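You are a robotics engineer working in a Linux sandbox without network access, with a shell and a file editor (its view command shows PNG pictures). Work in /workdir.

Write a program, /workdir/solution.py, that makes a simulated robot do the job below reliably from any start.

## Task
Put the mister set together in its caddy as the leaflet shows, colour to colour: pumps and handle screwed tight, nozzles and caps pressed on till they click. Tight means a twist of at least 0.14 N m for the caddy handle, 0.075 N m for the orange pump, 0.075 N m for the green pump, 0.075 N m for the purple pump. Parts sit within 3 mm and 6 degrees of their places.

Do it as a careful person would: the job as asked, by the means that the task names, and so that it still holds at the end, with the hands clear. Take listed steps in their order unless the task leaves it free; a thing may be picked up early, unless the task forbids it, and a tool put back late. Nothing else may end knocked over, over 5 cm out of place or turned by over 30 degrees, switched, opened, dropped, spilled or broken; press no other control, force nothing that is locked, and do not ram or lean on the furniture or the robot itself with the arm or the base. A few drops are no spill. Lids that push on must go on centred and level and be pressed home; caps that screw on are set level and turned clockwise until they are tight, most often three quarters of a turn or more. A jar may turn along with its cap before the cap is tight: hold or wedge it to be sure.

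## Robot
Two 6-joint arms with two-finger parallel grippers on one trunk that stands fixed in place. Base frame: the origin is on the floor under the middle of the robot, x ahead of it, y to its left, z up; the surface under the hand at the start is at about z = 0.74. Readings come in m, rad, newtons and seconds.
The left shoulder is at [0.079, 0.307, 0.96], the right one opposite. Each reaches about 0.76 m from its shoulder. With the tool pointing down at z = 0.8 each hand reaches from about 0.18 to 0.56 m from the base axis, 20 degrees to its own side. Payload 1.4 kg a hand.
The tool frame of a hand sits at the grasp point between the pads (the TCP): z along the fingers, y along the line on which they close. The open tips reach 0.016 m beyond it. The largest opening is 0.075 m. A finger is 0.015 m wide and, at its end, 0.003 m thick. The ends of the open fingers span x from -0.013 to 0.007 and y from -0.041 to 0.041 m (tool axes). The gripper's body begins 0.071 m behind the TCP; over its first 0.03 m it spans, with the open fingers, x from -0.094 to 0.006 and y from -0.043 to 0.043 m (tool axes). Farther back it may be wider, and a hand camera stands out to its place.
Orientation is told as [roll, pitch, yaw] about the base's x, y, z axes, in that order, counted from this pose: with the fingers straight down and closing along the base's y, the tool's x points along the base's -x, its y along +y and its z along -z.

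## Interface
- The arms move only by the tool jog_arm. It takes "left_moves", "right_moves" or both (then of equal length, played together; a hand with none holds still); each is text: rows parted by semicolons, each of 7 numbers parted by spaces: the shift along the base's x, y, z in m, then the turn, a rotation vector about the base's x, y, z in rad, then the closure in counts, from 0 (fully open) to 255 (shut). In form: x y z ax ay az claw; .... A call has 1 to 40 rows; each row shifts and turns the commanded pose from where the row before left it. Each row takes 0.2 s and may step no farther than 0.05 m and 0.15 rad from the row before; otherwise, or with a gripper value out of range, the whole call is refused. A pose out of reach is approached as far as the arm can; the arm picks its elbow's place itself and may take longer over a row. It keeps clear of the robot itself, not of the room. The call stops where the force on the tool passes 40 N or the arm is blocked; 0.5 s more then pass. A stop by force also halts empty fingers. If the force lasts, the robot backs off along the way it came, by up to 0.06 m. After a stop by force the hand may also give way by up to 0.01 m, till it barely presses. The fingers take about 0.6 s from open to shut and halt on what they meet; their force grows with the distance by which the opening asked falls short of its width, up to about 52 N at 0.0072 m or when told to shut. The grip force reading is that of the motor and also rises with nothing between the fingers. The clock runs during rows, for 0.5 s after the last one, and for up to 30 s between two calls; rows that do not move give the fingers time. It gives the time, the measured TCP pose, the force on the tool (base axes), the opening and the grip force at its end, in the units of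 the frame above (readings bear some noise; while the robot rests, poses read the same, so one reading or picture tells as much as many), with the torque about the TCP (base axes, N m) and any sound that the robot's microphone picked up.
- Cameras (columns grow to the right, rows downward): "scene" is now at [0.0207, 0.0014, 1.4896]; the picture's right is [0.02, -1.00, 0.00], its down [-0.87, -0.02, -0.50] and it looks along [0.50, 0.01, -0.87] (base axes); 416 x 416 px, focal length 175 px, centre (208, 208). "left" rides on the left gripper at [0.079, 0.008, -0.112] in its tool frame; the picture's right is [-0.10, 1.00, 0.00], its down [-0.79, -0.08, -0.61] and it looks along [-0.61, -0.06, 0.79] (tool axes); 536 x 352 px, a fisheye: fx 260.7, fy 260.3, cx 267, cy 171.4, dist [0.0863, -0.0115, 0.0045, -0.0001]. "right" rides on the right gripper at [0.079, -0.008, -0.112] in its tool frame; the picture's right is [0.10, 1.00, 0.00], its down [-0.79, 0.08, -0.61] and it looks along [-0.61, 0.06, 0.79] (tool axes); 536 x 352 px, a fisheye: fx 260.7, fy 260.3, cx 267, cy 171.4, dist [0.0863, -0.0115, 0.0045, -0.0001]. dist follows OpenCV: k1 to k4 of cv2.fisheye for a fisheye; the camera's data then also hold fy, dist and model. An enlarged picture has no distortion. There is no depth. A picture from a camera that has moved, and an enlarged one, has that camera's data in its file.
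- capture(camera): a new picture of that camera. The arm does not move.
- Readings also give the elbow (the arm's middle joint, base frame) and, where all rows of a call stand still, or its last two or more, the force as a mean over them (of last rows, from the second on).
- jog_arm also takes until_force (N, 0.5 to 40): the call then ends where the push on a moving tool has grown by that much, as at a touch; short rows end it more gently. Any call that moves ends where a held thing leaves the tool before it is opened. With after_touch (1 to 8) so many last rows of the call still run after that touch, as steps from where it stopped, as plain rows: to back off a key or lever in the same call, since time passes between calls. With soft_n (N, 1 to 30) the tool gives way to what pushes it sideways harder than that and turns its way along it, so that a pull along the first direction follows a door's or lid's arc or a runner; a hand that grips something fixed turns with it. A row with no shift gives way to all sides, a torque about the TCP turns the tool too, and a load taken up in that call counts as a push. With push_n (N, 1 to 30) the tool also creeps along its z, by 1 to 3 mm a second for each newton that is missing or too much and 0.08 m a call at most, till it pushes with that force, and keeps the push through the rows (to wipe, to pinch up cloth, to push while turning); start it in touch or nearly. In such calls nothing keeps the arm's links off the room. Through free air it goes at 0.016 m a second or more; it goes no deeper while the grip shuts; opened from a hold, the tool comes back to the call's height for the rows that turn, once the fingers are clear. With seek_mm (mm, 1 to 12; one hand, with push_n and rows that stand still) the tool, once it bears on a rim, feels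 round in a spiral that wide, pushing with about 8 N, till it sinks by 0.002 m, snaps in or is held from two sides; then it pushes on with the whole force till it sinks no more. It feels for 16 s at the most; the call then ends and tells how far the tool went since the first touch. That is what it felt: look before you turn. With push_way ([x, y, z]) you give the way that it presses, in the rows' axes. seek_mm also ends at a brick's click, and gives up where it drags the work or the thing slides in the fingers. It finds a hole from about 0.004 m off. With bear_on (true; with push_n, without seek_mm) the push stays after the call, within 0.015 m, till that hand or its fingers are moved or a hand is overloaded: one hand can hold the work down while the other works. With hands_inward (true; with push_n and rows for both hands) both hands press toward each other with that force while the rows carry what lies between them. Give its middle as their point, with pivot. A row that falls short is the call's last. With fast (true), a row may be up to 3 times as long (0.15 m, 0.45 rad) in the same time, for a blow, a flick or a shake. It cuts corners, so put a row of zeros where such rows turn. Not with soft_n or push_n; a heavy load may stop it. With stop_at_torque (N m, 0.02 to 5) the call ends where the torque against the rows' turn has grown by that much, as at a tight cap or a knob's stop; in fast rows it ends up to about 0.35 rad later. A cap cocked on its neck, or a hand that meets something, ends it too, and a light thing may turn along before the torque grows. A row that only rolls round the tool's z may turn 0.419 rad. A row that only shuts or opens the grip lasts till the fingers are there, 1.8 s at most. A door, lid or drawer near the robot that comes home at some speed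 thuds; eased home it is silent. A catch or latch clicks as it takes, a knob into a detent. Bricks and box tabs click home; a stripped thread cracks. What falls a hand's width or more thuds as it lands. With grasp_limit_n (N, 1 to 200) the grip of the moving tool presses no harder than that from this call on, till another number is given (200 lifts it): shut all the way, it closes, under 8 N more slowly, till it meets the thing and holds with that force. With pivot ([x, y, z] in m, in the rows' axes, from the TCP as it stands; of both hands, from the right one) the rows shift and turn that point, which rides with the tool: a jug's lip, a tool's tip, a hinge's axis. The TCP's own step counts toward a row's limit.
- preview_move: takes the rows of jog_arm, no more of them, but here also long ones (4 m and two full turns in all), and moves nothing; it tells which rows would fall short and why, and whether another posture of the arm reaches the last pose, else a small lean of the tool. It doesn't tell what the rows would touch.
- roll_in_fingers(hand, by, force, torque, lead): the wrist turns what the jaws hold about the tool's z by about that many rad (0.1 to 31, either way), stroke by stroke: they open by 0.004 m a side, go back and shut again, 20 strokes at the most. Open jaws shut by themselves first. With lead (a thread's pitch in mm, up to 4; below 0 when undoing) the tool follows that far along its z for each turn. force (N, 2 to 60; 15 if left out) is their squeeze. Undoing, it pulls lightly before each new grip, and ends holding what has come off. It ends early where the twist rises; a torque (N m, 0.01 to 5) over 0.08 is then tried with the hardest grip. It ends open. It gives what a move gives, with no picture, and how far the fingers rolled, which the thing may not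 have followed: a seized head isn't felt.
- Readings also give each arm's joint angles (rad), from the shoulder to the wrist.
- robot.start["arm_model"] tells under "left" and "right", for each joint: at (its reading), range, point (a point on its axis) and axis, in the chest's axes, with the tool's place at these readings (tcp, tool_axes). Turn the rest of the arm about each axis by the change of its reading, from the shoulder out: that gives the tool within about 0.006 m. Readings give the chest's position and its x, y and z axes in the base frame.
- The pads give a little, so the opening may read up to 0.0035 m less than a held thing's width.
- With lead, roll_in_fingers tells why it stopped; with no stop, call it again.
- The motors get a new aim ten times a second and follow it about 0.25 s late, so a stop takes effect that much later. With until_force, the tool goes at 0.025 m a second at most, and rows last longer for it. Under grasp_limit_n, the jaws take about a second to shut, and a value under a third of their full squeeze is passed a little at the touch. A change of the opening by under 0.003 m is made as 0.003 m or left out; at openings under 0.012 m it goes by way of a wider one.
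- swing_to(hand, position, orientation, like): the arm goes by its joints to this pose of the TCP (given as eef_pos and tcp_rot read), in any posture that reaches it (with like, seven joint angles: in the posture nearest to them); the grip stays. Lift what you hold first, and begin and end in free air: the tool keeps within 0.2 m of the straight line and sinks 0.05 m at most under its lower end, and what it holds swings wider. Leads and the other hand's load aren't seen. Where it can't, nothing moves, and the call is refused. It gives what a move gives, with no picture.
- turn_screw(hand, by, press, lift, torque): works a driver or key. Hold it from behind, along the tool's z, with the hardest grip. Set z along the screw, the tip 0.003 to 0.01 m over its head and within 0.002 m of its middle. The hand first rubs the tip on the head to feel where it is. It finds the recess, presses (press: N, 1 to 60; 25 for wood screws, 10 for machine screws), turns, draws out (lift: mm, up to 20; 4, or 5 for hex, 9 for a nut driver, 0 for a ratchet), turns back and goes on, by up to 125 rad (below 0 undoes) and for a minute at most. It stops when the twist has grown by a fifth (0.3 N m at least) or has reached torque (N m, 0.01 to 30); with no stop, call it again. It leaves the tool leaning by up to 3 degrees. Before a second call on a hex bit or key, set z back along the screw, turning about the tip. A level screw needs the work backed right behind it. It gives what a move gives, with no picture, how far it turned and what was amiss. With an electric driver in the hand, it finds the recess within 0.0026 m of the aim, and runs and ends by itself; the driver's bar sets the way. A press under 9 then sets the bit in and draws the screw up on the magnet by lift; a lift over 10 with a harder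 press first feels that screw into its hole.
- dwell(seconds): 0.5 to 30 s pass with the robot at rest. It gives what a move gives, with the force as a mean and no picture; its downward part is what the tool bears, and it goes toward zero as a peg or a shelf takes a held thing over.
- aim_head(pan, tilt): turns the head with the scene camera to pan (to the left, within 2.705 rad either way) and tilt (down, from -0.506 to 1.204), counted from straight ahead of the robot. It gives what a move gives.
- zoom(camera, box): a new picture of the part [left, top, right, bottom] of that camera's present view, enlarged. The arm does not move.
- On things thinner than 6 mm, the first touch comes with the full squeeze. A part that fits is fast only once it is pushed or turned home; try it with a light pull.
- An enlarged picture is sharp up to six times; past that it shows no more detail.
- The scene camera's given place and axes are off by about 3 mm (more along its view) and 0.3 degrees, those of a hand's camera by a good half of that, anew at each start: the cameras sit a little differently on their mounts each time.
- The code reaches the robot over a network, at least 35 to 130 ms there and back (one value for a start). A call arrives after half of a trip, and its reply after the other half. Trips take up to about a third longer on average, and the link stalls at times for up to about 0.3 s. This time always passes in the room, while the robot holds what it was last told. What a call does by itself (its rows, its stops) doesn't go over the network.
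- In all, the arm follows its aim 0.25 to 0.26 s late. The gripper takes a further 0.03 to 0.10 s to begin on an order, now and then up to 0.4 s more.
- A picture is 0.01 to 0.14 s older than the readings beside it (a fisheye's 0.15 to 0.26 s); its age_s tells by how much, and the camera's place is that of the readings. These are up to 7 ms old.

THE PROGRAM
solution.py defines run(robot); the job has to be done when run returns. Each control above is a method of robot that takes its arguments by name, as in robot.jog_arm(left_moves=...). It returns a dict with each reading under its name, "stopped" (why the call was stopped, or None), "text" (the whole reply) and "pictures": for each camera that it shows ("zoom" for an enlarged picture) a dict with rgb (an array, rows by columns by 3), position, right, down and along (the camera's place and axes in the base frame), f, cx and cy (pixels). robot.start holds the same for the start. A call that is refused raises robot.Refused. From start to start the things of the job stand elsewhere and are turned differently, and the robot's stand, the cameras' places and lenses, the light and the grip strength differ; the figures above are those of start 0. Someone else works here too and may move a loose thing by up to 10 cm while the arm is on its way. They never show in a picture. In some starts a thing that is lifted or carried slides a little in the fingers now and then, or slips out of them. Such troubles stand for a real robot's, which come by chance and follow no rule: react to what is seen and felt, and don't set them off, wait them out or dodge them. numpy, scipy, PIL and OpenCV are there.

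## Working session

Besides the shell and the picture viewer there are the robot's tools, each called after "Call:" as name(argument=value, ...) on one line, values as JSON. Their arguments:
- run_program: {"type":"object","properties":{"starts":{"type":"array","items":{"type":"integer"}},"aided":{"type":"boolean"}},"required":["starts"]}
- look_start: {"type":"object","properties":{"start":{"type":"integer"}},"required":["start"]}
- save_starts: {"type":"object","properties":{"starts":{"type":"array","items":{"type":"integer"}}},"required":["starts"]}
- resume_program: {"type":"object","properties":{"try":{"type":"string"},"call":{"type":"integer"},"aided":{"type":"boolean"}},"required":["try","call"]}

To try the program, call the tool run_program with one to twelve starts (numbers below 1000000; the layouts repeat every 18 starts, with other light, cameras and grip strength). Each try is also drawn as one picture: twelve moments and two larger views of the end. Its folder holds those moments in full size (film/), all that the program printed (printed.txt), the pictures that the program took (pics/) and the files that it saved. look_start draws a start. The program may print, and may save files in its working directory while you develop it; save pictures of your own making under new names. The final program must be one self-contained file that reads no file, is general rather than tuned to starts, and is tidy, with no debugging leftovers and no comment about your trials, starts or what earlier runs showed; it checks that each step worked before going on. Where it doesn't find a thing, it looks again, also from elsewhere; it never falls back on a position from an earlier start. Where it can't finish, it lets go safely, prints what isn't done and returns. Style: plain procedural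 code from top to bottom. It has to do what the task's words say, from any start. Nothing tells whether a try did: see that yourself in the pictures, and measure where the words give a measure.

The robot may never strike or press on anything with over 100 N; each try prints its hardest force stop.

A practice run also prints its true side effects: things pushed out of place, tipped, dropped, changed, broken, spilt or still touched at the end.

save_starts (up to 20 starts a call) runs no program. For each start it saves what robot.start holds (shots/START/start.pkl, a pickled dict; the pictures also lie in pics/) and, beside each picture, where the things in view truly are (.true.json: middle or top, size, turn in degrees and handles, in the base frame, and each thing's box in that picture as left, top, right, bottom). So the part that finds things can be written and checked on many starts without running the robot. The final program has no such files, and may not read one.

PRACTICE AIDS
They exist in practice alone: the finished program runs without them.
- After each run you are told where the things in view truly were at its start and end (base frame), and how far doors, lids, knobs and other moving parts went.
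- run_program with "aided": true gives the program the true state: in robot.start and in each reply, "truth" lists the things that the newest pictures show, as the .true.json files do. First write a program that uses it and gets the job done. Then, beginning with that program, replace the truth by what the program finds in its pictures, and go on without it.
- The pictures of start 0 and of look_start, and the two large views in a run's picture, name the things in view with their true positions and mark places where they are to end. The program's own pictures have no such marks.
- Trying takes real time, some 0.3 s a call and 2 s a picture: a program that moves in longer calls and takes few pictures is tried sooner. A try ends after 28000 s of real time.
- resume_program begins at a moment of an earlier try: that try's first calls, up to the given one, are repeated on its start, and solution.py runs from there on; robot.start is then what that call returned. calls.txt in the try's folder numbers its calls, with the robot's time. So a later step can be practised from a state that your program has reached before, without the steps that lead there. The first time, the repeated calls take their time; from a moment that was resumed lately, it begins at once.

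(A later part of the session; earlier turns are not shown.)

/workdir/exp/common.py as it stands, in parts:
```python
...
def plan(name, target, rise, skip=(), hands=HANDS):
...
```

Call:
run_program(starts=[174,175,176,177,178,179,168,169,170,171,172,173], aided=true)

```text
start 174: the program ran to its end; ended at 1895 s after 1060 calls; force stops 0; side effects: none; picture: runs/052_start174/film.png
truly, at the start (base frame, m): bamboo caddy middle [0.465, 0.11, 0.76], turned -88.0 degrees; orange bottle middle [0.406, 0.298, 0.782], turned 81.0 degrees; green bottle middle [0.473, 0.259, 0.782], turned 139.0 degrees; purple bottle middle [0.508, 0.351, 0.782], turned -157.0 degrees; refill funnel middle [0.563, -0.258, 0.813], turned -177.0 degrees; caddy handle middle [0.575, 0.304, 0.812], turned -144.0 degrees; orange pump middle [0.447, -0.166, 0.755], turned 12.0 degrees; orange nozzle middle [0.391, -0.112, 0.747], turned -34.0 degrees; orange cap middle [0.342, 0.267, 0.754], turned 69.0 degrees; green pump middle [0.448, -0.343, 0.753], turned -1.0 degrees; green nozzle middle [0.439, -0.144, 0.747], turned -125.0 degrees; green cap middle [0.494, -0.037, 0.754], turned -56.0 degrees; purple nozzle middle [0.658, -0.039, 0.747], turned -18.0 degrees; purple cap middle [0.624, 0.126, 0.754], turned 110.0 degrees; soap box middle [0.465, 0.535, 0.748], turned -84.0 degrees; pink mailer right inner wall middle [0.455, 0.656, 0.741], turned to 0.0 degrees (shut 90.0, open 0.0)
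truly, at the end (base frame, m): bamboo caddy middle [0.465, 0.11, 0.76], turned -88.0 degrees; orange bottle middle [0.424, 0.147, 0.791], turned 78.0 degrees; green bottle middle [0.503, 0.151, 0.791], turned 142.0 degrees; purple bottle middle [0.505, 0.073, 0.791], turned 135.0 degrees; refill funnel middle [0.428, 0.069, 0.77], turned -141.0 degrees; caddy handle middle [0.465, 0.11, 0.841], turned -165.0 degrees; orange pump middle [0.424, 0.147, 0.81], turned -118.0 degrees; orange nozzle middle [0.424, 0.147, 0.852], turned -13.0 degrees; orange cap middle [0.424, 0.147, 0.852], turned 48.0 degrees; green pump middle [0.503, 0.151, 0.81], turned -106.0 degrees; green nozzle middle [0.503, 0.151, 0.852], turned -92.0 degrees; green cap middle [0.503, 0.151, 0.852], turned -43.0 degrees; purple pump middle [0.505, 0.073, 0.81], turned -145.0 degrees; purple nozzle middle [0.505, 0.073, 0.852], turned 9.0 degrees; purple cap middle [0.505, 0.073, 0.852], turned 135.0 degrees; pink mailer right front ear middle [0.369, 0.735, 0.741], turned to -0.0 degrees (shut 90.0, open 0.0)
truly, parts that move: pink mailer right inner wall turns from 90 (shut) to 0 (open) degrees: 0 at the start, 0 to 0 on the way, 0 at the end; pink mailer right front ear turns from 90 (shut) to 0 (open) degrees: -0 at the start, -0 to -0 on the way, -0 at the end
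The mister set is together.

start 175: the program ran to its end; ended at 1794 s after 1029 calls; force stops 0; side effects: none; picture: runs/052_start175/film.png
truly, at the start (base frame, m): bamboo caddy middle [0.421, 0.117, 0.76], turned -164.0 degrees; orange bottle middle [0.454, 0.347, 0.782], turned -114.0 degrees; green bottle middle [0.531, 0.493, 0.782], turned -153.0 degrees; purple bottle middle [0.433, 0.456, 0.782], turned 15.0 degrees; refill funnel middle [0.543, -0.146, 0.813], turned 166.0 degrees; caddy handle middle [0.354, 0.487, 0.812], turned 162.0 degrees; orange pump middle [0.603, -0.214, 0.753], turned 173.0 degrees; orange nozzle middle [0.414, -0.232, 0.747], turned 110.0 degrees; orange cap middle [0.357, 0.248, 0.754], turned 165.0 degrees; green pump middle [0.383, -0.205, 0.753], turned 143.0 degrees; green cap middle [0.376, 0.337, 0.754], turned 10.0 degrees; purple pump middle [0.441, -0.157, 0.752], turned -154.0 degrees; purple nozzle middle [0.448, -0.075, 0.747], turned 82.0 degrees; purple cap middle [0.534, 0.295, 0.754], turned 44.0 degrees; soap box middle [0.415, 0.635, 0.748], turned -84.0 degrees; long blue tile middle [0.471, -0.642, 0.744], turned -94.0 degrees
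truly, at the end (base frame, m): bamboo caddy middle [0.421, 0.118, 0.76], turned -164.0 degrees; orange bottle middle [0.448, 0.166, 0.791], turned -139.0 degrees; green bottle middle [0.469, 0.091, 0.791], turned 168.0 degrees; purple bottle middle [0.394, 0.069, 0.791], turned 113.0 degrees; refill funnel middle [0.373, 0.145, 0.77], turned -159.0 degrees; caddy handle middle [0.421, 0.118, 0.841], turned 102.0 degrees; orange pump middle [0.448, 0.166, 0.81], turned -144.0 degrees; orange nozzle middle [0.448, 0.166, 0.852], turned 157.0 degrees; orange cap middle [0.448, 0.166, 0.852], turned 156.0 degrees; green pump middle [0.469, 0.091, 0.81], turned -62.0 degrees; green cap middle [0.469, 0.091, 0.852], turned -28.0 degrees; purple pump middle [0.394, 0.069, 0.81], turned -148.0 degrees; purple nozzle middle [0.394, 0.069, 0.852], turned 91.0 degrees; purple cap middle [0.394, 0.069, 0.852], turned 2.0 degrees
The mister set is together.

start 176: the program ran to its end; ended at 801 s after 487 calls; force stops 0; side effects: none; picture: runs/052_start176/film.png
truly, at the start (base frame, m): bamboo caddy middle [0.47, 0.062, 0.76], turned -8.0 degrees; orange bottle middle [0.507, 0.195, 0.782], turned 8.0 degrees; green bottle middle [0.607, 0.23, 0.782], turned -35.0 degrees; purple bottle middle [0.453, 0.295, 0.782], turned -145.0 degrees; refill funnel middle [0.494, -0.305, 0.813], turned 176.0 degrees; caddy handle middle [0.535, 0.284, 0.812], turned 147.0 degrees; orange pump middle [0.341, -0.349, 0.753], turned 86.0 degrees; orange nozzle middle [0.608, -0.405, 0.747], turned -70.0 degrees; orange cap middle [0.295, 0.184, 0.754], turned -178.0 degrees; green pump middle [0.397, -0.218, 0.753], turned -72.0 degrees; green nozzle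 middle [0.286, -0.04, 0.747], turned 75.0 degrees; green cap middle [0.343, 0.091, 0.754], turned 108.0 degrees; purple pump middle [0.538, -0.173, 0.753], turned -122.0 degrees; purple nozzle middle [0.402, -0.442, 0.747], turned 94.0 degrees; purple cap middle [0.553, 0.342, 0.754], turned -136.0 degrees; pump holder middle [0.496, -0.279, 0.775], turned -94.0 degrees
truly, at the end (base frame, m): bamboo caddy middle [0.47, 0.062, 0.76], turned -8.0 degrees; orange bottle middle [0.426, 0.029, 0.791], turned -18.0 degrees; green bottle middle [0.436, 0.106, 0.791], turned -84.0 degrees; purple bottle middle [0.515, 0.096, 0.791], turned -157.0 degrees; refill funnel middle [0.503, 0.019, 0.77], turned -146.0 degrees; caddy handle middle [0.535, 0.284, 0.812], turned 147.0 degrees; orange pump middle [0.341, -0.349, 0.753], turned 86.0 degrees; orange nozzle middle [0.608, -0.405, 0.747], turned -70.0 degrees; orange cap middle [0.295, 0.184, 0.754], turned -178.0 degrees; green pump middle [0.397, -0.218, 0.753], turned -72.0 degrees; green nozzle middle [0.286, -0.04, 0.747], turned 75.0 degrees; green cap middle [0.343, 0.091, 0.754], turned 108.0 degrees; purple pump middle [0.515, 0.096, 0.81], turned -116.0 degrees; purple nozzle middle [0.402, -0.442, 0.747], turned 94.0 degrees; purple cap middle [0.553, 0.342, 0.754], turned -136.0 degrees; pump holder middle [0.493, -0.279, 0.775], turned -95.0 degrees
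truly, parts that move: pink mailer right front ear turns from 90 (shut) to 0 (open) degrees: -0 at the start, -0 to -0 on the way, -0 at the end
Trouble: the purple pump is not where it was
Trouble: the green pump is not where it seemed to be
Trouble: the orange pump is not where it seemed to be
Trouble: the purple pump is not in the hand as it should be
Trouble: the green pump is not where it seemed to be
Trouble: the orange pump is not where it seemed to be
Trouble: the green pump is not where it seemed to be
Trouble: the orange pump is not where it seemed to be
Trouble: the green pump is not where it seemed to be
in assemble
    if not went_well(put_in, name) and isinstance(world['trouble'], Cramped) and tries[name] > 1:
           ~~~~~~~~~^^^^^^^^^^^^^^
  File "solution.py", line 2420, in went_well
    if not attempt(recover):
           ~~~~~~~^^^^^^^^^
  File "solution.py", line 2408, in attempt
    step(*arguments)
    ~~~~^^^^^^^^^^^^
  File "solution.py", line 2540, in recover
    if _DEV['troubles'] > _DEV.get('max troubles', 8): raise RuntimeError('too many troubles')
                                                       ^^^^^^^^^^^^^^^^^^^^^^^^^^^^^^^^^^^^^^^
RuntimeError: too many troubles

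start 177: the program ran to its end; ended at 979 s after 586 calls; force stops 0; side effects: none; picture: runs/052_start177/film.png
truly, at the start (base frame, m): bamboo caddy middle [0.543, -0.009, 0.76], turned 15.0 degrees; orange bottle middle [0.341, 0.37, 0.782], turned -180.0 degrees; green bottle middle [0.621, 0.269, 0.782], turned -129.0 degrees; purple bottle middle [0.343, 0.266, 0.782], turned 3.0 degrees; refill funnel middle [0.482, -0.311, 0.813], turned 174.0 degrees; caddy handle middle [0.426, 0.344, 0.812], turned 177.0 degrees; orange nozzle middle [0.638, -0.179, 0.747], turned -40.0 degrees; orange cap middle [0.289, -0.071, 0.754], turned -70.0 degrees; green pump middle [0.333, -0.171, 0.753], turned 27.0 degrees; green nozzle middle [0.312, -0.132, 0.747], turned 4.0 degrees; green cap middle [0.339, -0.051, 0.754], turned -155.0 degrees; purple pump middle [0.562, -0.153, 0.753], turned 30.0 degrees; purple nozzle middle [0.329, -0.364, 0.747], turned -33.0 degrees; purple cap middle [0.415, 0.061, 0.754], turned 56.0 degrees; soap box middle [0.415, 0.485, 0.748], turned -84.0 degrees; pump holder middle [0.485, -0.285, 0.775], turned -96.0 degrees
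truly, at the end (base frame, m): bamboo caddy middle [0.544, -0.009, 0.76], turned 15.0 degrees; orange bottle middle [0.516, -0.058, 0.791], turned 93.0 degrees; green bottle middle [0.497, 0.018, 0.791], turned -153.0 degrees; purple bottle middle [0.572, 0.039, 0.791], turned 132.0 degrees; refill funnel middle [0.591, -0.037, 0.77], turned -166.0 degrees; caddy handle middle [0.356, 0.309, 0.812], turned 177.0 degrees; orange nozzle middle [0.638, -0.179, 0.747], turned -40.0 degrees; orange cap middle [0.289, -0.071, 0.754], turned -70.0 degrees; green pump middle [0.497, 0.018, 0.81], turned 136.0 degrees; green nozzle middle [0.312, -0.132, 0.747], turned 4.0 degrees; green cap middle [0.339, -0.051, 0.754], turned -155.0 degrees; purple pump middle [0.572, 0.039, 0.81], turned 178.0 degrees; purple nozzle middle [0.329, -0.364, 0.747], turned -33.0 degrees; purple cap middle [0.415, 0.061, 0.754], turned 56.0 degrees; pink mailer right front ear middle [0.319, 0.685, 0.741], turned to -0.0 degrees (shut 90.0, open 0.0); pink mailer right inner wall middle [0.405, 0.606, 0.741], turned to 0.0 degrees (shut 90.0, open 0.0)
truly, parts that move: pink mailer right front ear turns from 90 (shut) to 0 (open) degrees: -0 at the start, -0 to -0 on the way, -0 at the end; pink mailer right inner wall turns from 90 (shut) to 0 (open) degrees: 0 at the start, 0 to 0 on the way, 0 at the end
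Trouble: neither hand can get the orange pump to its place
Trouble: neither hand can get the orange pump to its place
Trouble: neither hand can get the orange pump to its place
Trouble: neither hand can get the orange pump to its place
Trouble: neither hand can get the orange pump to its place
Trouble: neither hand can get the orange pump to its place
Trouble: neither hand can get the orange pump to its place
Not done: orange pump, orange nozzle, green nozzle, purple nozzle, orange cap, green cap, purple cap, handle

start 178: the program ran to its end; ended at 1981 s after 1113 calls; force stops 0; side effects: none; picture: runs/052_start178/film.png
truly, at the start (base frame, m): bamboo caddy middle [0.532, 0.126, 0.76], turned -94.0 degrees; orange bottle middle [0.54, -0.051, 0.782], turned 113.0 degrees; green bottle middle [0.669, 0.017, 0.782], turned 75.0 degrees; purple bottle middle [0.439, 0.409, 0.782], turned -44.0 degrees; refill funnel middle [0.62, -0.305, 0.813], turned -176.0 degrees; caddy handle middle [0.656, 0.382, 0.812], turned 143.0 degrees; orange pump middle [0.499, -0.386, 0.753], turned 116.0 degrees; orange nozzle middle [0.504, -0.137, 0.747], turned 66.0 degrees; orange cap middle [0.651, 0.076, 0.754], turned -56.0 degrees; green pump middle [0.435, -0.249, 0.753], turned 176.0 degrees; green nozzle middle [0.413, -0.162, 0.747], turned -172.0 degrees; green cap middle [0.402, 0.091, 0.754], turned -144.0 degrees; purple pump middle [0.507, -0.226, 0.753], turned -19.0 degrees; purple nozzle middle [0.454, -0.128, 0.747], turned 50.0 degrees; purple cap middle [0.451, -0.074, 0.754], turned -169.0 degrees; soap box middle [0.515, 0.485, 0.748], turned -84.0 degrees
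truly, at the end (base frame, m): bamboo caddy middle [0.535, 0.129, 0.76], turned -91.0 degrees; orange bottle middle [0.496, 0.169, 0.791], turned 132.0 degrees; green bottle middle [0.575, 0.168, 0.791], turned 58.0 degrees; purple bottle middle [0.572, 0.09, 0.791], turned -176.0 degrees; refill funnel middle [0.496, 0.092, 0.77], turned -133.0 degrees; caddy handle middle [0.535, 0.129, 0.841], turned 114.0 degrees; orange pump middle [0.496, 0.169, 0.81], turned -101.0 degrees; orange nozzle middle [0.496, 0.169, 0.852], turned 92.0 degrees; orange cap middle [0.496, 0.169, 0.852], turned -53.0 degrees; green pump middle [0.575, 0.168, 0.81], turned -134.0 degrees; green nozzle middle [0.575, 0.168, 0.852], turned -136.0 degrees; green cap middle [0.575, 0.168, 0.852], turned -120.0 degrees; purple pump middle [0.572, 0.09, 0.811], turned 118.0 degrees; purple nozzle middle [0.572, 0.09, 0.853], turned 37.0 degrees; purple cap middle [0.572, 0.09, 0.853], turned -145.0 degrees
The mister set is together.

start 179: the program ran to its end; ended at 1862 s after 1012 calls; force stops 0; side effects: none; picture: runs/052_start179/film.png
truly, at the start (base frame, m): bamboo caddy middle [0.34, 0.116, 0.76], turned -165.0 degrees; orange bottle middle [0.679, 0.471, 0.782], turned 142.0 degrees; green bottle middle [0.328, 0.515, 0.782], turned 76.0 degrees; purple bottle middle [0.51, 0.39, 0.782], turned 3.0 degrees; refill funnel middle [0.522, -0.079, 0.813], turned 172.0 degrees; caddy handle middle [0.388, 0.422, 0.812], turned 168.0 degrees; orange pump middle [0.436, 0.035, 0.753], turned 153.0 degrees; orange nozzle middle [0.379, -0.017, 0.747], turned 43.0 degrees; orange cap middle [0.542, 0.153, 0.754], turned -152.0 degrees; green cap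 middle [0.471, 0.248, 0.754], turned -45.0 degrees; purple pump middle [0.444, -0.167, 0.753], turned -123.0 degrees; purple nozzle middle [0.486, 0.186, 0.747], turned 1.0 degrees; purple cap middle [0.518, 0.528, 0.754], turned 62.0 degrees; long blue tile middle [0.471, -0.592, 0.744], turned -94.0 degrees; long brown tile middle [0.471, -0.7, 0.744], turned -94.0 degrees; long blue tile middle [0.583, -0.592, 0.744], turned -88.0 degrees
truly, at the end (base frame, m): bamboo caddy middle [0.339, 0.116, 0.76], turned -164.0 degrees; orange bottle middle [0.366, 0.164, 0.791], turned 131.0 degrees; green bottle middle [0.387, 0.089, 0.791], turned 9.0 degrees; purple bottle middle [0.312, 0.068, 0.791], turned -41.0 degrees; refill funnel middle [0.292, 0.142, 0.77], turned -158.0 degrees; caddy handle middle [0.339, 0.116, 0.841], turned 112.0 degrees; orange pump middle [0.366, 0.164, 0.81], turned -2.0 degrees; orange nozzle middle [0.366, 0.164, 0.852], turned 41.0 degrees; orange cap middle [0.366, 0.164, 0.852], turned -160.0 degrees; green pump middle [0.387, 0.089, 0.81], turned 12.0 degrees; green cap middle [0.387, 0.089, 0.852], turned -77.0 degrees; purple pump middle [0.312, 0.068, 0.81], turned -56.0 degrees; purple nozzle middle [0.312, 0.068, 0.853], turned -31.0 degrees; purple cap middle [0.312, 0.068, 0.852], turned 1.0 degrees
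truly, parts that move: pink mailer right inner wall turns from 90 (shut) to 0 (open) degrees: 0 at the start, 0 to 0 on the way, 0 at the end
The mister set is together.

start 168: the program ran to its end; ended at 1719 s after 1013 calls; force stops 0; side effects: none; picture: runs/052_start168/film.png
truly, at the start (base frame, m): bamboo caddy middle [0.497, -0.07, 0.76], turned -87.0 degrees; orange bottle middle [0.638, 0.021, 0.782], turned -166.0 degrees; green bottle middle [0.535, 0.078, 0.782], turned 159.0 degrees; purple bottle middle [0.65, 0.264, 0.782], turned -139.0 degrees; refill funnel middle [0.603, -0.309, 0.813], turned 176.0 degrees; caddy handle middle [0.561, 0.307, 0.812], turned 169.0 degrees; orange pump middle [0.451, -0.255, 0.753], turned 67.0 degrees; orange nozzle middle [0.38, -0.33, 0.747], turned 32.0 degrees; orange cap middle [0.358, 0.2, 0.754], turned 65.0 degrees; green pump middle [0.484, -0.407, 0.753], turned 20.0 degrees; green nozzle middle [0.37, -0.075, 0.747], turned -168.0 degrees; green cap middle [0.377, 0.131, 0.754], turned -118.0 degrees; purple pump middle [0.401, -0.203, 0.753], turned -47.0 degrees; purple nozzle middle [0.465, -0.437, 0.747], turned -18.0 degrees; purple cap middle [0.377, 0.072, 0.754], turned -50.0 degrees; soap box middle [0.465, 0.435, 0.748], turned -84.0 degrees
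truly, at the end (base frame, m): bamboo caddy middle [0.498, -0.069, 0.76], turned -86.0 degrees; orange bottle middle [0.456, -0.032, 0.791], turned -179.0 degrees; green bottle middle [0.533, -0.028, 0.791], turned -82.0 degrees; purple bottle middle [0.539, -0.105, 0.791], turned 153.0 degrees; refill funnel middle [0.462, -0.11, 0.77], turned -158.0 degrees; caddy handle middle [0.498, -0.069, 0.841], turned 111.0 degrees; orange pump middle [0.456, -0.032, 0.81], turned -150.0 degrees; orange nozzle middle [0.456, -0.032, 0.852], turned 77.0 degrees; orange cap middle [0.456, -0.032, 0.852], turned 51.0 degrees; green pump middle [0.533, -0.028, 0.81], turned -53.0 degrees; green nozzle middle [0.533, -0.028, 0.852], turned -176.0 degrees; green cap middle [0.533, -0.028, 0.852], turned -138.0 degrees; purple pump middle [0.539, -0.105, 0.81], turned -149.0 degrees; purple cap middle [0.539, -0.105, 0.852], turned -76.0 degrees; pink mailer right front ear middle [0.369, 0.635, 0.741], turned to -0.0 degrees (shut 90.0, open 0.0)
truly, parts that move: pink mailer right front ear turns from 90 (shut) to 0 (open) degrees: -0 at the start, -0 to -0 on the way, -0 at the end
The mister set is together.

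start 169: the program ran to its end; ended at 1884 s after 1086 calls; force stops 0; side effects: none; picture: runs/052_start169/film.png
truly, at the start (base frame, m): bamboo caddy middle [0.538, 0.056, 0.76], turned 10.0 degrees; orange bottle middle [0.369, 0.199, 0.782], turned 41.0 degrees; green bottle middle [0.357, 0.322, 0.782], turned -158.0 degrees; purple bottle middle [0.565, 0.208, 0.782], turned -130.0 degrees; refill funnel middle [0.551, -0.204, 0.813], turned 180.0 degrees; caddy handle middle [0.575, 0.426, 0.812], turned 175.0 degrees; orange pump middle [0.644, -0.141, 0.753], turned -58.0 degrees; orange nozzle middle [0.429, -0.284, 0.747], turned 121.0 degrees; orange cap middle [0.475, 0.487, 0.754], turned -143.0 degrees; green pump middle [0.44, -0.242, 0.752], turned -39.0 degrees; green nozzle middle [0.461, -0.159, 0.747], turned -68.0 degrees; green cap middle [0.383, 0.043, 0.754], turned -8.0 degrees; purple pump middle [0.383, -0.224, 0.753], turned 89.0 degrees; purple nozzle middle [0.38, -0.096, 0.747], turned 100.0 degrees; purple cap middle [0.553, 0.369, 0.754], turned -132.0 degrees; pump holder middle [0.551, -0.178, 0.775], turned -90.0 degrees
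truly, at the end (base frame, m): bamboo caddy middle [0.538, 0.058, 0.76], turned 11.0 degrees; orange bottle middle [0.507, 0.013, 0.791], turned 40.0 degrees; green bottle middle [0.492, 0.09, 0.791], turned -172.0 degrees; purple bottle middle [0.569, 0.104, 0.791], turned -128.0 degrees; refill funnel middle [0.584, 0.028, 0.77], turned -160.0 degrees; caddy handle middle [0.538, 0.058, 0.841], turned 150.0 degrees; orange pump middle [0.507, 0.013, 0.81], turned -123.0 degrees; orange cap middle [0.507, 0.013, 0.852], turned 152.0 degrees; green pump middle [0.492, 0.09, 0.81], turned -179.0 degrees; green nozzle middle [0.492, 0.09, 0.852], turned -41.0 degrees; green cap middle [0.492, 0.09, 0.852], turned 3.0 degrees; purple pump middle [0.569, 0.104, 0.81], turned 175.0 degrees; purple nozzle middle [0.569, 0.104, 0.852], turned 129.0 degrees; purple cap middle [0.569, 0.104, 0.852], turned 158.0 degrees
The mister set is together.

start 170: the program ran to its end; ended at 1761 s after 1004 calls; force stops 0; side effects: none; picture: runs/052_start170/film.png
truly, at the start (base frame, m): bamboo caddy middle [0.525, 0.025, 0.76], turned -90.0 degrees; orange bottle middle [0.492, 0.398, 0.782], turned -18.0 degrees; green bottle middle [0.497, 0.251, 0.782], turned 122.0 degrees; purple bottle middle [0.385, 0.134, 0.782], turned 77.0 degrees; refill funnel middle [0.645, -0.251, 0.813], turned -172.0 degrees; caddy handle middle [0.431, 0.342, 0.812], turned -158.0 degrees; orange pump middle [0.442, -0.11, 0.753], turned -124.0 degrees; orange nozzle middle [0.402, -0.004, 0.747], turned -23.0 degrees; orange cap middle [0.368, 0.25, 0.754], turned -169.0 degrees; green pump middle [0.648, -0.014, 0.753], turned -147.0 degrees; green nozzle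 middle [0.406, -0.124, 0.747], turned 127.0 degrees; green cap middle [0.456, 0.174, 0.754], turned 70.0 degrees; purple pump middle [0.577, -0.133, 0.753], turned 77.0 degrees; purple nozzle middle [0.366, 0.021, 0.747], turned -107.0 degrees; purple cap middle [0.377, 0.321, 0.754], turned -8.0 degrees; pump holder middle [0.641, -0.225, 0.775], turned -82.0 degrees
truly, at the end (base frame, m): bamboo caddy middle [0.526, 0.028, 0.76], turned -87.0 degrees; orange bottle middle [0.485, 0.066, 0.791], turned -4.0 degrees; green bottle middle [0.564, 0.069, 0.791], turned 104.0 degrees; purple bottle middle [0.567, -0.008, 0.791], turned -160.0 degrees; refill funnel middle [0.49, -0.012, 0.77], turned -147.0 degrees; caddy handle middle [0.526, 0.028, 0.841], turned 169.0 degrees; orange pump middle [0.485, 0.066, 0.81], turned 119.0 degrees; orange nozzle middle [0.485, 0.066, 0.852], turned -8.0 degrees; orange cap middle [0.485, 0.066, 0.852], turned 176.0 degrees; green pump middle [0.564, 0.069, 0.81], turned 172.0 degrees; green nozzle middle [0.564, 0.069, 0.852], turned 150.0 degrees; green cap middle [0.564, 0.069, 0.852], turned 75.0 degrees; purple pump middle [0.567, -0.008, 0.81], turned -36.0 degrees; purple nozzle middle [0.567, -0.008, 0.852], turned -92.0 degrees; purple cap middle [0.567, -0.008, 0.852], turned -52.0 degrees; pink mailer right front ear middle [0.369, 0.735, 0.741], turned to -0.0 degrees (shut 90.0, open 0.0)
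truly, parts that move: pink mailer right front ear turns from 90 (shut) to 0 (open) degrees: -0 at the start, -0 to -0 on the way, -0 at the end
The mister set is together.

start 171: the program ran to its end; ended at 1737 s after 963 calls; force stops 0; side effects: none; picture: runs/052_start171/film.png
truly, at the start (base frame, m): bamboo caddy middle [0.478, 0.082, 0.76], turned -100.0 degrees; orange bottle middle [0.442, 0.268, 0.782], turned 140.0 degrees; green bottle middle [0.307, 0.146, 0.782], turned -69.0 degrees; purple bottle middle [0.291, 0.266, 0.782], turned 150.0 degrees; refill funnel middle [0.459, -0.25, 0.813], turned 173.0 degrees; caddy handle middle [0.256, 0.407, 0.812], turned -143.0 degrees; orange pump middle [0.265, -0.321, 0.753], turned -112.0 degrees; orange nozzle middle [0.267, -0.151, 0.747], turned -79.0 degrees; orange cap middle [0.646, 0.238, 0.754], turned -176.0 degrees; green pump middle [0.421, -0.342, 0.753], turned 107.0 degrees; green nozzle middle [0.356, -0.226, 0.747], turned 130.0 degrees; green cap middle [0.358, -0.1, 0.754], turned -3.0 degrees; purple pump middle [0.338, -0.236, 0.753], turned -81.0 degrees; purple nozzle middle [0.3, -0.072, 0.747], turned -33.0 degrees; purple cap middle [0.334, 0.384, 0.754], turned 39.0 degrees; soap box middle [0.365, 0.535, 0.748], turned -84.0 degrees
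truly, at the end (base frame, m): bamboo caddy middle [0.479, 0.084, 0.76], turned -98.0 degrees; orange bottle middle [0.445, 0.129, 0.791], turned 136.0 degrees; green bottle middle [0.524, 0.118, 0.791], turned -48.0 degrees; purple bottle middle [0.513, 0.04, 0.791], turned 71.0 degrees; refill funnel middle [0.435, 0.051, 0.77], turned -146.0 degrees; caddy handle middle [0.479, 0.084, 0.841], turned -166.0 degrees; orange pump middle [0.445, 0.129, 0.81], turned -117.0 degrees; orange nozzle middle [0.445, 0.129, 0.852], turned -27.0 degrees; orange cap middle [0.445, 0.129, 0.852], turned 170.0 degrees; green pump middle [0.524, 0.118, 0.81], turned -121.0 degrees; green nozzle middle [0.524, 0.118, 0.852], turned 169.0 degrees; green cap middle [0.524, 0.118, 0.852], turned 43.0 degrees; purple pump middle [0.513, 0.04, 0.81], turned -119.0 degrees; purple nozzle middle [0.513, 0.04, 0.852], turned 2.0 degrees; purple cap middle [0.513, 0.04, 0.852], turned -47.0 degrees; pink mailer right front ear middle [0.269, 0.735, 0.741], turned to -0.0 degrees (shut 90.0, open 0.0)
truly, parts that move: pink mailer right front ear turns from 90 (shut) to 0 (open) degrees: -0 at the start, -0 to -0 on the way, -0 at the end
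The mister set is together.

start 172: the program ran to its end; ended at 1986 s after 1113 calls; force stops 0; side effects: none; picture: runs/052_start172/film.png
truly, at the start (base frame, m): bamboo caddy middle [0.365, 0.088, 0.76], turned -10.0 degrees; orange bottle middle [0.363, 0.342, 0.782], turned 91.0 degrees; green bottle middle [0.617, 0.442, 0.782], turned 103.0 degrees; purple bottle middle [0.471, 0.243, 0.782], turned 89.0 degrees; refill funnel middle [0.54, -0.201, 0.813], turned -164.0 degrees; caddy handle middle [0.445, 0.435, 0.812], turned -143.0 degrees; orange pump middle [0.585, 0.154, 0.753], turned -46.0 degrees; orange nozzle middle [0.366, -0.101, 0.747], turned 45.0 degrees; orange cap middle [0.375, 0.229, 0.754], turned -110.0 degrees; green pump middle [0.609, -0.166, 0.753], turned -94.0 degrees; green nozzle middle [0.417, -0.212, 0.747], turned -128.0 degrees; green cap middle [0.584, 0.079, 0.754], turned 42.0 degrees; purple pump middle [0.576, -0.084, 0.752], turned 38.0 degrees; purple nozzle middle [0.289, -0.281, 0.747], turned 38.0 degrees; purple cap middle [0.57, 0.287, 0.754], turned 40.0 degrees; pump holder middle [0.533, -0.176, 0.775], turned -74.0 degrees
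truly, at the end (base frame, m): bamboo caddy middle [0.365, 0.089, 0.76], turned -10.0 degrees; orange bottle middle [0.319, 0.057, 0.791], turned -16.0 degrees; green bottle middle [0.333, 0.134, 0.791], turned 64.0 degrees; purple bottle middle [0.409, 0.12, 0.791], turned -133.0 degrees; refill funnel middle [0.397, 0.043, 0.77], turned -136.0 degrees; caddy handle middle [0.365, 0.089, 0.841], turned 160.0 degrees; orange pump middle [0.319, 0.057, 0.81], turned -170.0 degrees; orange nozzle middle [0.319, 0.057, 0.852], turned 52.0 degrees; orange cap middle [0.319, 0.057, 0.852], turned -144.0 degrees; green pump middle [0.333, 0.134, 0.81], turned -127.0 degrees; green nozzle middle [0.333, 0.134, 0.852], turned -78.0 degrees; green cap middle [0.333, 0.134, 0.852], turned 45.0 degrees; purple pump middle [0.409, 0.12, 0.81], turned 56.0 degrees; purple nozzle middle [0.409, 0.12, 0.852], turned 28.0 degrees; purple cap middle [0.409, 0.12, 0.852], turned 13.0 degrees; soap box middle [0.415, 0.585, 0.748], turned -84.0 degrees
The mister set is together.

start 173: the program ran to its end; ended at 1007 s after 669 calls; force stops 0; side effects: none; picture: runs/052_start173/film.png
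truly, at the start (base frame, m): bamboo caddy middle [0.463, 0.229, 0.76], turned 88.0 degrees; orange bottle middle [0.339, 0.263, 0.782], turned -127.0 degrees; green bottle middle [0.39, 0.458, 0.782], turned 126.0 degrees; purple bottle middle [0.364, 0.359, 0.782], turned 6.0 degrees; refill funnel middle [0.555, -0.146, 0.813], turned -180.0 degrees; caddy handle middle [0.535, 0.482, 0.812], turned -143.0 degrees; orange pump middle [0.496, -0.246, 0.753], turned 147.0 degrees; orange nozzle middle [0.365, 0.007, 0.747], turned -144.0 degrees; orange cap middle [0.641, 0.3, 0.754], turned -46.0 degrees; green pump middle [0.464, -0.038, 0.753], turned -69.0 degrees; green nozzle middle [0.49, 0.059, 0.747], turned 58.0 degrees; green cap middle [0.623, 0.129, 0.754], turned 58.0 degrees; purple nozzle middle [0.373, 0.122, 0.747], turned 118.0 degrees; purple cap middle [0.49, 0.354, 0.754], turned -109.0 degrees; pump holder middle [0.555, -0.12, 0.775], turned -90.0 degrees
truly, at the end (base frame, m): bamboo caddy middle [0.463, 0.229, 0.76], turned 87.0 degrees; orange bottle middle [0.499, 0.189, 0.791], turned -125.0 degrees; green bottle middle [0.421, 0.191, 0.791], turned 104.0 degrees; purple bottle middle [0.426, 0.269, 0.791], turned -8.0 degrees; refill funnel middle [0.504, 0.267, 0.77], turned -112.0 degrees; caddy handle middle [0.535, 0.482, 0.812], turned -143.0 degrees; orange pump middle [0.499, 0.189, 0.81], turned 144.0 degrees; orange nozzle middle [0.365, 0.007, 0.747], turned -144.0 degrees; orange cap middle [0.641, 0.3, 0.754], turned -46.0 degrees; green pump middle [0.421, 0.191, 0.81], turned -111.0 degrees; green nozzle middle [0.406, 0.071, 0.747], turned 47.0 degrees; green cap middle [0.418, -0.07, 0.754], turned 5.0 degrees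; purple pump middle [0.627, -0.065, 0.752], turned 6.0 degrees; purple nozzle middle [0.373, 0.122, 0.747], turned 118.0 degrees; purple cap middle [0.49, 0.354, 0.754], turned -109.0 degrees
Trouble: the purple pump is not where it was
Trouble: neither hand can get the purple pump to its place
Trouble: neither hand can get the purple pump to its place
Trouble: neither hand can get the purple pump to its place
Trouble: neither hand can get the purple pump to its place
Trouble: neither hand can get the purple pump to its place
Trouble: neither hand can get the purple pump to its place
Not done: purple pump, orange nozzle, green nozzle, purple nozzle, orange cap, green cap, purple cap, handle
```

```bash
cd /workdir
cat tools/log.sh; ls runs/052_start176 | head -30; W=220 bash tools/log.sh 052_start176 | head -150
```

```text
#!/bin/bash
# short log of a run: log.sh RUN [from call] [to call]
awk -F'[][ ]' -v a=${2:-0} -v b=${3:-99999} '/^\[/{c=$2} c>=a && c<=b' /workdir/runs/$1/dev.txt | grep -v "${SKIP:-fit v\|try v\|plunge to\|CHECKPOINT\|  block \|  found \|   press }" | cut -c1-${W:-200}
calls.txt
cp_end.pkl
cp_funnel_86.pkl
cp_green_bottle_149.pkl
cp_green_pump_254.pkl
cp_green_pump_418.pkl
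cp_green_pump_451.pkl
cp_green_pump_483.pkl
cp_orange_bottle_173.pkl
cp_orange_pump_270.pkl
cp_orange_pump_435.pkl
cp_orange_pump_467.pkl
cp_purple_bottle_123.pkl
cp_purple_pump_206.pkl
cp_purple_pump_286.pkl
cp_purple_pump_312.pkl
cp_ready.pkl
dev.txt
film
film.png
pics
printed.txt
solution.py
v
[86 148s]   fence green nozzle now 0 later 0
[86 148s]   fence orange cap now 0 later 0
[86 148s]   fence green cap now 0 later 0
[86 148s]  plan funnel right lean -30 span 36 roll 0.00 open 56 grasp 0.8 total 2.1
[91 160s]    reach miss [-0.33  1.46 -0.61]
[92 162s]    reach miss [-1.36  1.24 -0.  ]
[96 166s]  put: cost 1.2 seat [0. 0. 1.]
[99 172s]   attempt funnel 0 correction 0.0 0.0
[114 197s]   inspect funnel off [ 0.27 -0.42  0.62] tilt 1.3 share 0.86
[114 197s] DONE funnel (array([ 33., -43.,  10.]), 0, [0.47, 0.062, 0.76], -8.0) cpu 27
[123 204s]  plan purple bottle left lean -20 span 36 roll 0.00 open 56 grasp 0.4 total 1.0
[128 214s]    reach miss [-0.35  0.38 -0.64]
[129 215s]    reach miss [-0.04  1.71  0.51]
[133 219s]  put: cost 0.6 seat [-0. -0.  1.]
[136 224s]   attempt purple bottle 0 correction 0.0 0.0
[149 246s]   inspect purple bottle off [ 0.14  0.18 -0.44] tilt 0.2 share 0.90
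[149 246s] DONE purple bottle (array([44., 33., 31.]), 0, [0.47, 0.062, 0.76], -8.0) cpu 30
[149 246s]  plan green bottle left lean -30 span 36 roll 0.00 open 56 grasp 0.9 total 2.1
[154 254s]    reach miss [-0.16 -1.28  1.99]
[155 255s]    reach miss [-0.49 -1.    0.73]
[159 260s]  put: cost 1.2 seat [0. 0. 1.]
[162 265s]   attempt green bottle 0 correction 0.0 0.0
[173 282s]   inspect green bottle off [ 0.2   0.2  -0.43] tilt 0.2 share 0.93
[173 282s] DONE green bottle (array([-33.,  44.,  31.]), 0, [0.47, 0.062, 0.76], -8.0) cpu 31
[173 282s]  plan orange bottle left lean -10 span 36 roll 0.00 open 56 grasp 0.1 total 0.3
[178 289s]    reach miss [ 1.42 -1.76  2.13]
[179 290s]    reach miss [ 0.56 -1.75  0.07]
[183 295s]  put: cost 0.2 seat [ 0. -0.  1.]
[186 300s]   attempt orange bottle 0 correction 0.0 0.0
[197 317s]   inspect orange bottle off [ 0.16 -0.13 -0.6 ] tilt 0.1 share 0.85
[197 317s] DONE orange bottle (array([-44., -33.,  31.]), 0, [0.47, 0.062, 0.76], -8.0) cpu 33
[210 335s]  plan purple pump right lean -100 span 27 roll 0.00 open 47 grasp 5.5 total 21.1
[215 346s]    reach miss [-0.03  1.48  1.3 ]
[216 347s]    reach miss [0.97 1.13 1.35]
[220 353s]  put: cost 15.5 [ 340.46 -289.5   754.67] [-0.11  0.99  0.  ]
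[230 373s]  plan purple pump right lean -60 span 27 roll 0.00 open 47 grasp 1.1 total 5.5
[234 379s]  plan purple pump right lean -60 span 27 roll 0.00 open 47 grasp 1.2 total 5.6
[238 391s]  plan purple pump right lean -60 span 27 roll 0.00 open 47 grasp 1.1 total 5.5
[242 403s] TROUBLE the purple pump is not where it was ['attempt', 'put_in', 'put_in', 'pick', 'grasp', 'hover_at', 'refit_resting']
[258 426s] TROUBLE the green pump is not where it seemed to be ['attempt', 'put_in', 'put_in', 'pick', 'grasp', 'hover_at', 'look_closely']
[274 445s] TROUBLE the orange pump is not where it seemed to be ['attempt', 'put_in', 'put_in', 'pick', 'grasp', 'hover_at', 'look_closely']
[290 464s]  plan purple pump right lean -60 span 27 roll 0.00 open 47 grasp 9.2 total 13.6
[295 475s]    reach miss [ 0.14 -0.36 -0.09]
[296 477s]    reach miss [-1.36  0.74 -1.45]
[300 481s] TROUBLE the purple pump is not in the hand as it should be ['attempt', 'put_in', 'put_in', 'pick', 'check_load']
[312 494s]  put: cost 4.6 seat [-0.  0.  1.]
[317 506s]   attempt purple pump 0 correction 0.0 0.0
[332 533s]   inspect purple pump off [0.12 0.01 5.87] tilt 2.4 share 0.89
[332 533s]  strokes purple pump left lean 20 sweep 108 cost 1.2
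[338 547s]   inspect purple pump off [-0.13  0.03  6.92] tilt 0.8 share 0.93
[340 549s]   inspect purple pump off [-0.05  0.09  6.2 ] tilt 0.6 share 0.99
[344 558s]    stroke grip 25 push 6: turned 108 twist 0.094 None at [-0.54  3.43 -4.5 ] F [-4.8, 1.8, 5.2]
[351 573s]    stroke grip 25 push 6: turned 108 twist 0.073 None at [ 0.94  0.27 -3.21] F [-5.0, 1.4, 5.1]
[355 580s]   inspect purple pump off [0.03 0.03 4.49] tilt 0.4 share 1.00
[359 588s]    stroke grip 25 push 6: turned 108 twist 0.095 None at [ 0.57  0.22 -2.12] F [-3.9, 0.3, 5.0]
[366 604s]    stroke grip 25 push 6: turned 108 twist 0.116 None at [-0.1  -0.76 -1.74] F [-4.9, 0.5, 4.8]
[370 611s]   inspect purple pump off [0.1  0.04 3.14] tilt 0.7 share 0.99
[374 619s]    stroke grip 45 push 12: turned 108 twist 0.068 None at [-1.5  -0.73 -1.71] F [-3.6, 1.0, 11.2]
[381 634s]    stroke grip 45 push 12: turned 108 twist 0.097 None at [-0.94  0.69 -6.24] F [-4.2, 1.4, 9.8]
[385 642s]   inspect purple pump off [0.   0.09 1.31] tilt 0.7 share 0.99
[389 651s]    stroke grip 45 push 24: turned 107 twist 0.201 None at [-2.06  2.75 -7.47] F [-2.5, 0.3, 21.7]
[396 667s]    stroke grip 45 push 24: turned 107 twist 0.162 None at [-1.5   4.59 -7.99] F [-2.1, 0.1, 22.6]
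[400 676s]   inspect purple pump off [-0.04  0.04  0.08] tilt 0.4 share 0.99
[404 684s]    stroke grip 45 push 24: turned 107 twist 0.213 None at [-3.32  5.81 -7.03] F [-1.2, 0.2, 22.5]
[411 700s]    stroke grip 45 push 24: turned 107 twist 0.155 None at [-3.12  2.46 -7.58] F [-0.4, -0.4, 23.0]
[415 708s]   inspect purple pump off [-0.03  0.11  0.33] tilt 0.4 share 0.97
[418 711s] DONE purple pump (array([45., 34., 50.]), 0, [0.47, 0.062, 0.76], -8.0) cpu 79
[423 723s] TROUBLE the green pump is not where it seemed to be ['attempt', 'put_in', 'put_in', 'pick', 'grasp', 'hover_at', 'look_closely']
[439 743s] TROUBLE the orange pump is not where it seemed to be ['attempt', 'put_in', 'put_in', 'pick', 'grasp', 'hover_at', 'look_closely']
[455 763s] TROUBLE the green pump is not where it seemed to be ['attempt', 'put_in', 'put_in', 'pick', 'grasp', 'hover_at', 'look_closely']
[471 782s] TROUBLE the orange pump is not where it seemed to be ['attempt', 'put_in', 'put_in', 'pick', 'grasp', 'hover_at', 'look_closely']
[487 801s] TROUBLE the green pump is not where it seemed to be ['attempt', 'put_in', 'put_in', 'pick', 'grasp', 'hover_at', 'look_closely']
[487 801s] Traceback (most recent call last):
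  File "solution.py", line 2520, in run
    experiment(_Counting(robot))
    ~~~~~~~~~~^^^^^^^^^^^^^^^^^^
  File "solution.py", line 2547, in experiment
    _final_run(robot)
    ~~~~~~~~~~^^^^^^^
  File "solution.py", line 2449, in run
    assemble()
    ~~~~~~~~^^
  File "solution.py", line 2442, in assemble
    if not went_well(put_in, name) and isinstance(world['trouble'], Cramped) and tries[name] > 1:
           ~~~~~~~~~^^^^^^^^^^^^^^
  File "solution.py", line 2420, in went_well
    if not attempt(recover):
           ~~~~~~~^^^^^^^^^
  File "solution.py", line 2408, in attempt
    step(*arguments)
    ~~~~^^^^^^^^^^^^
  File "solution.py", line 2540, in recover
    if _DEV['troubles'] > _DEV.get('max troubles', 8): raise RuntimeError('too many troubles')
                                                       ^^^^^^^^^^^^^^^^^^^^^^^^^^^^^^^^^^^^^^^
RuntimeError: too many troubles

[487 801s] END cpu 104
```

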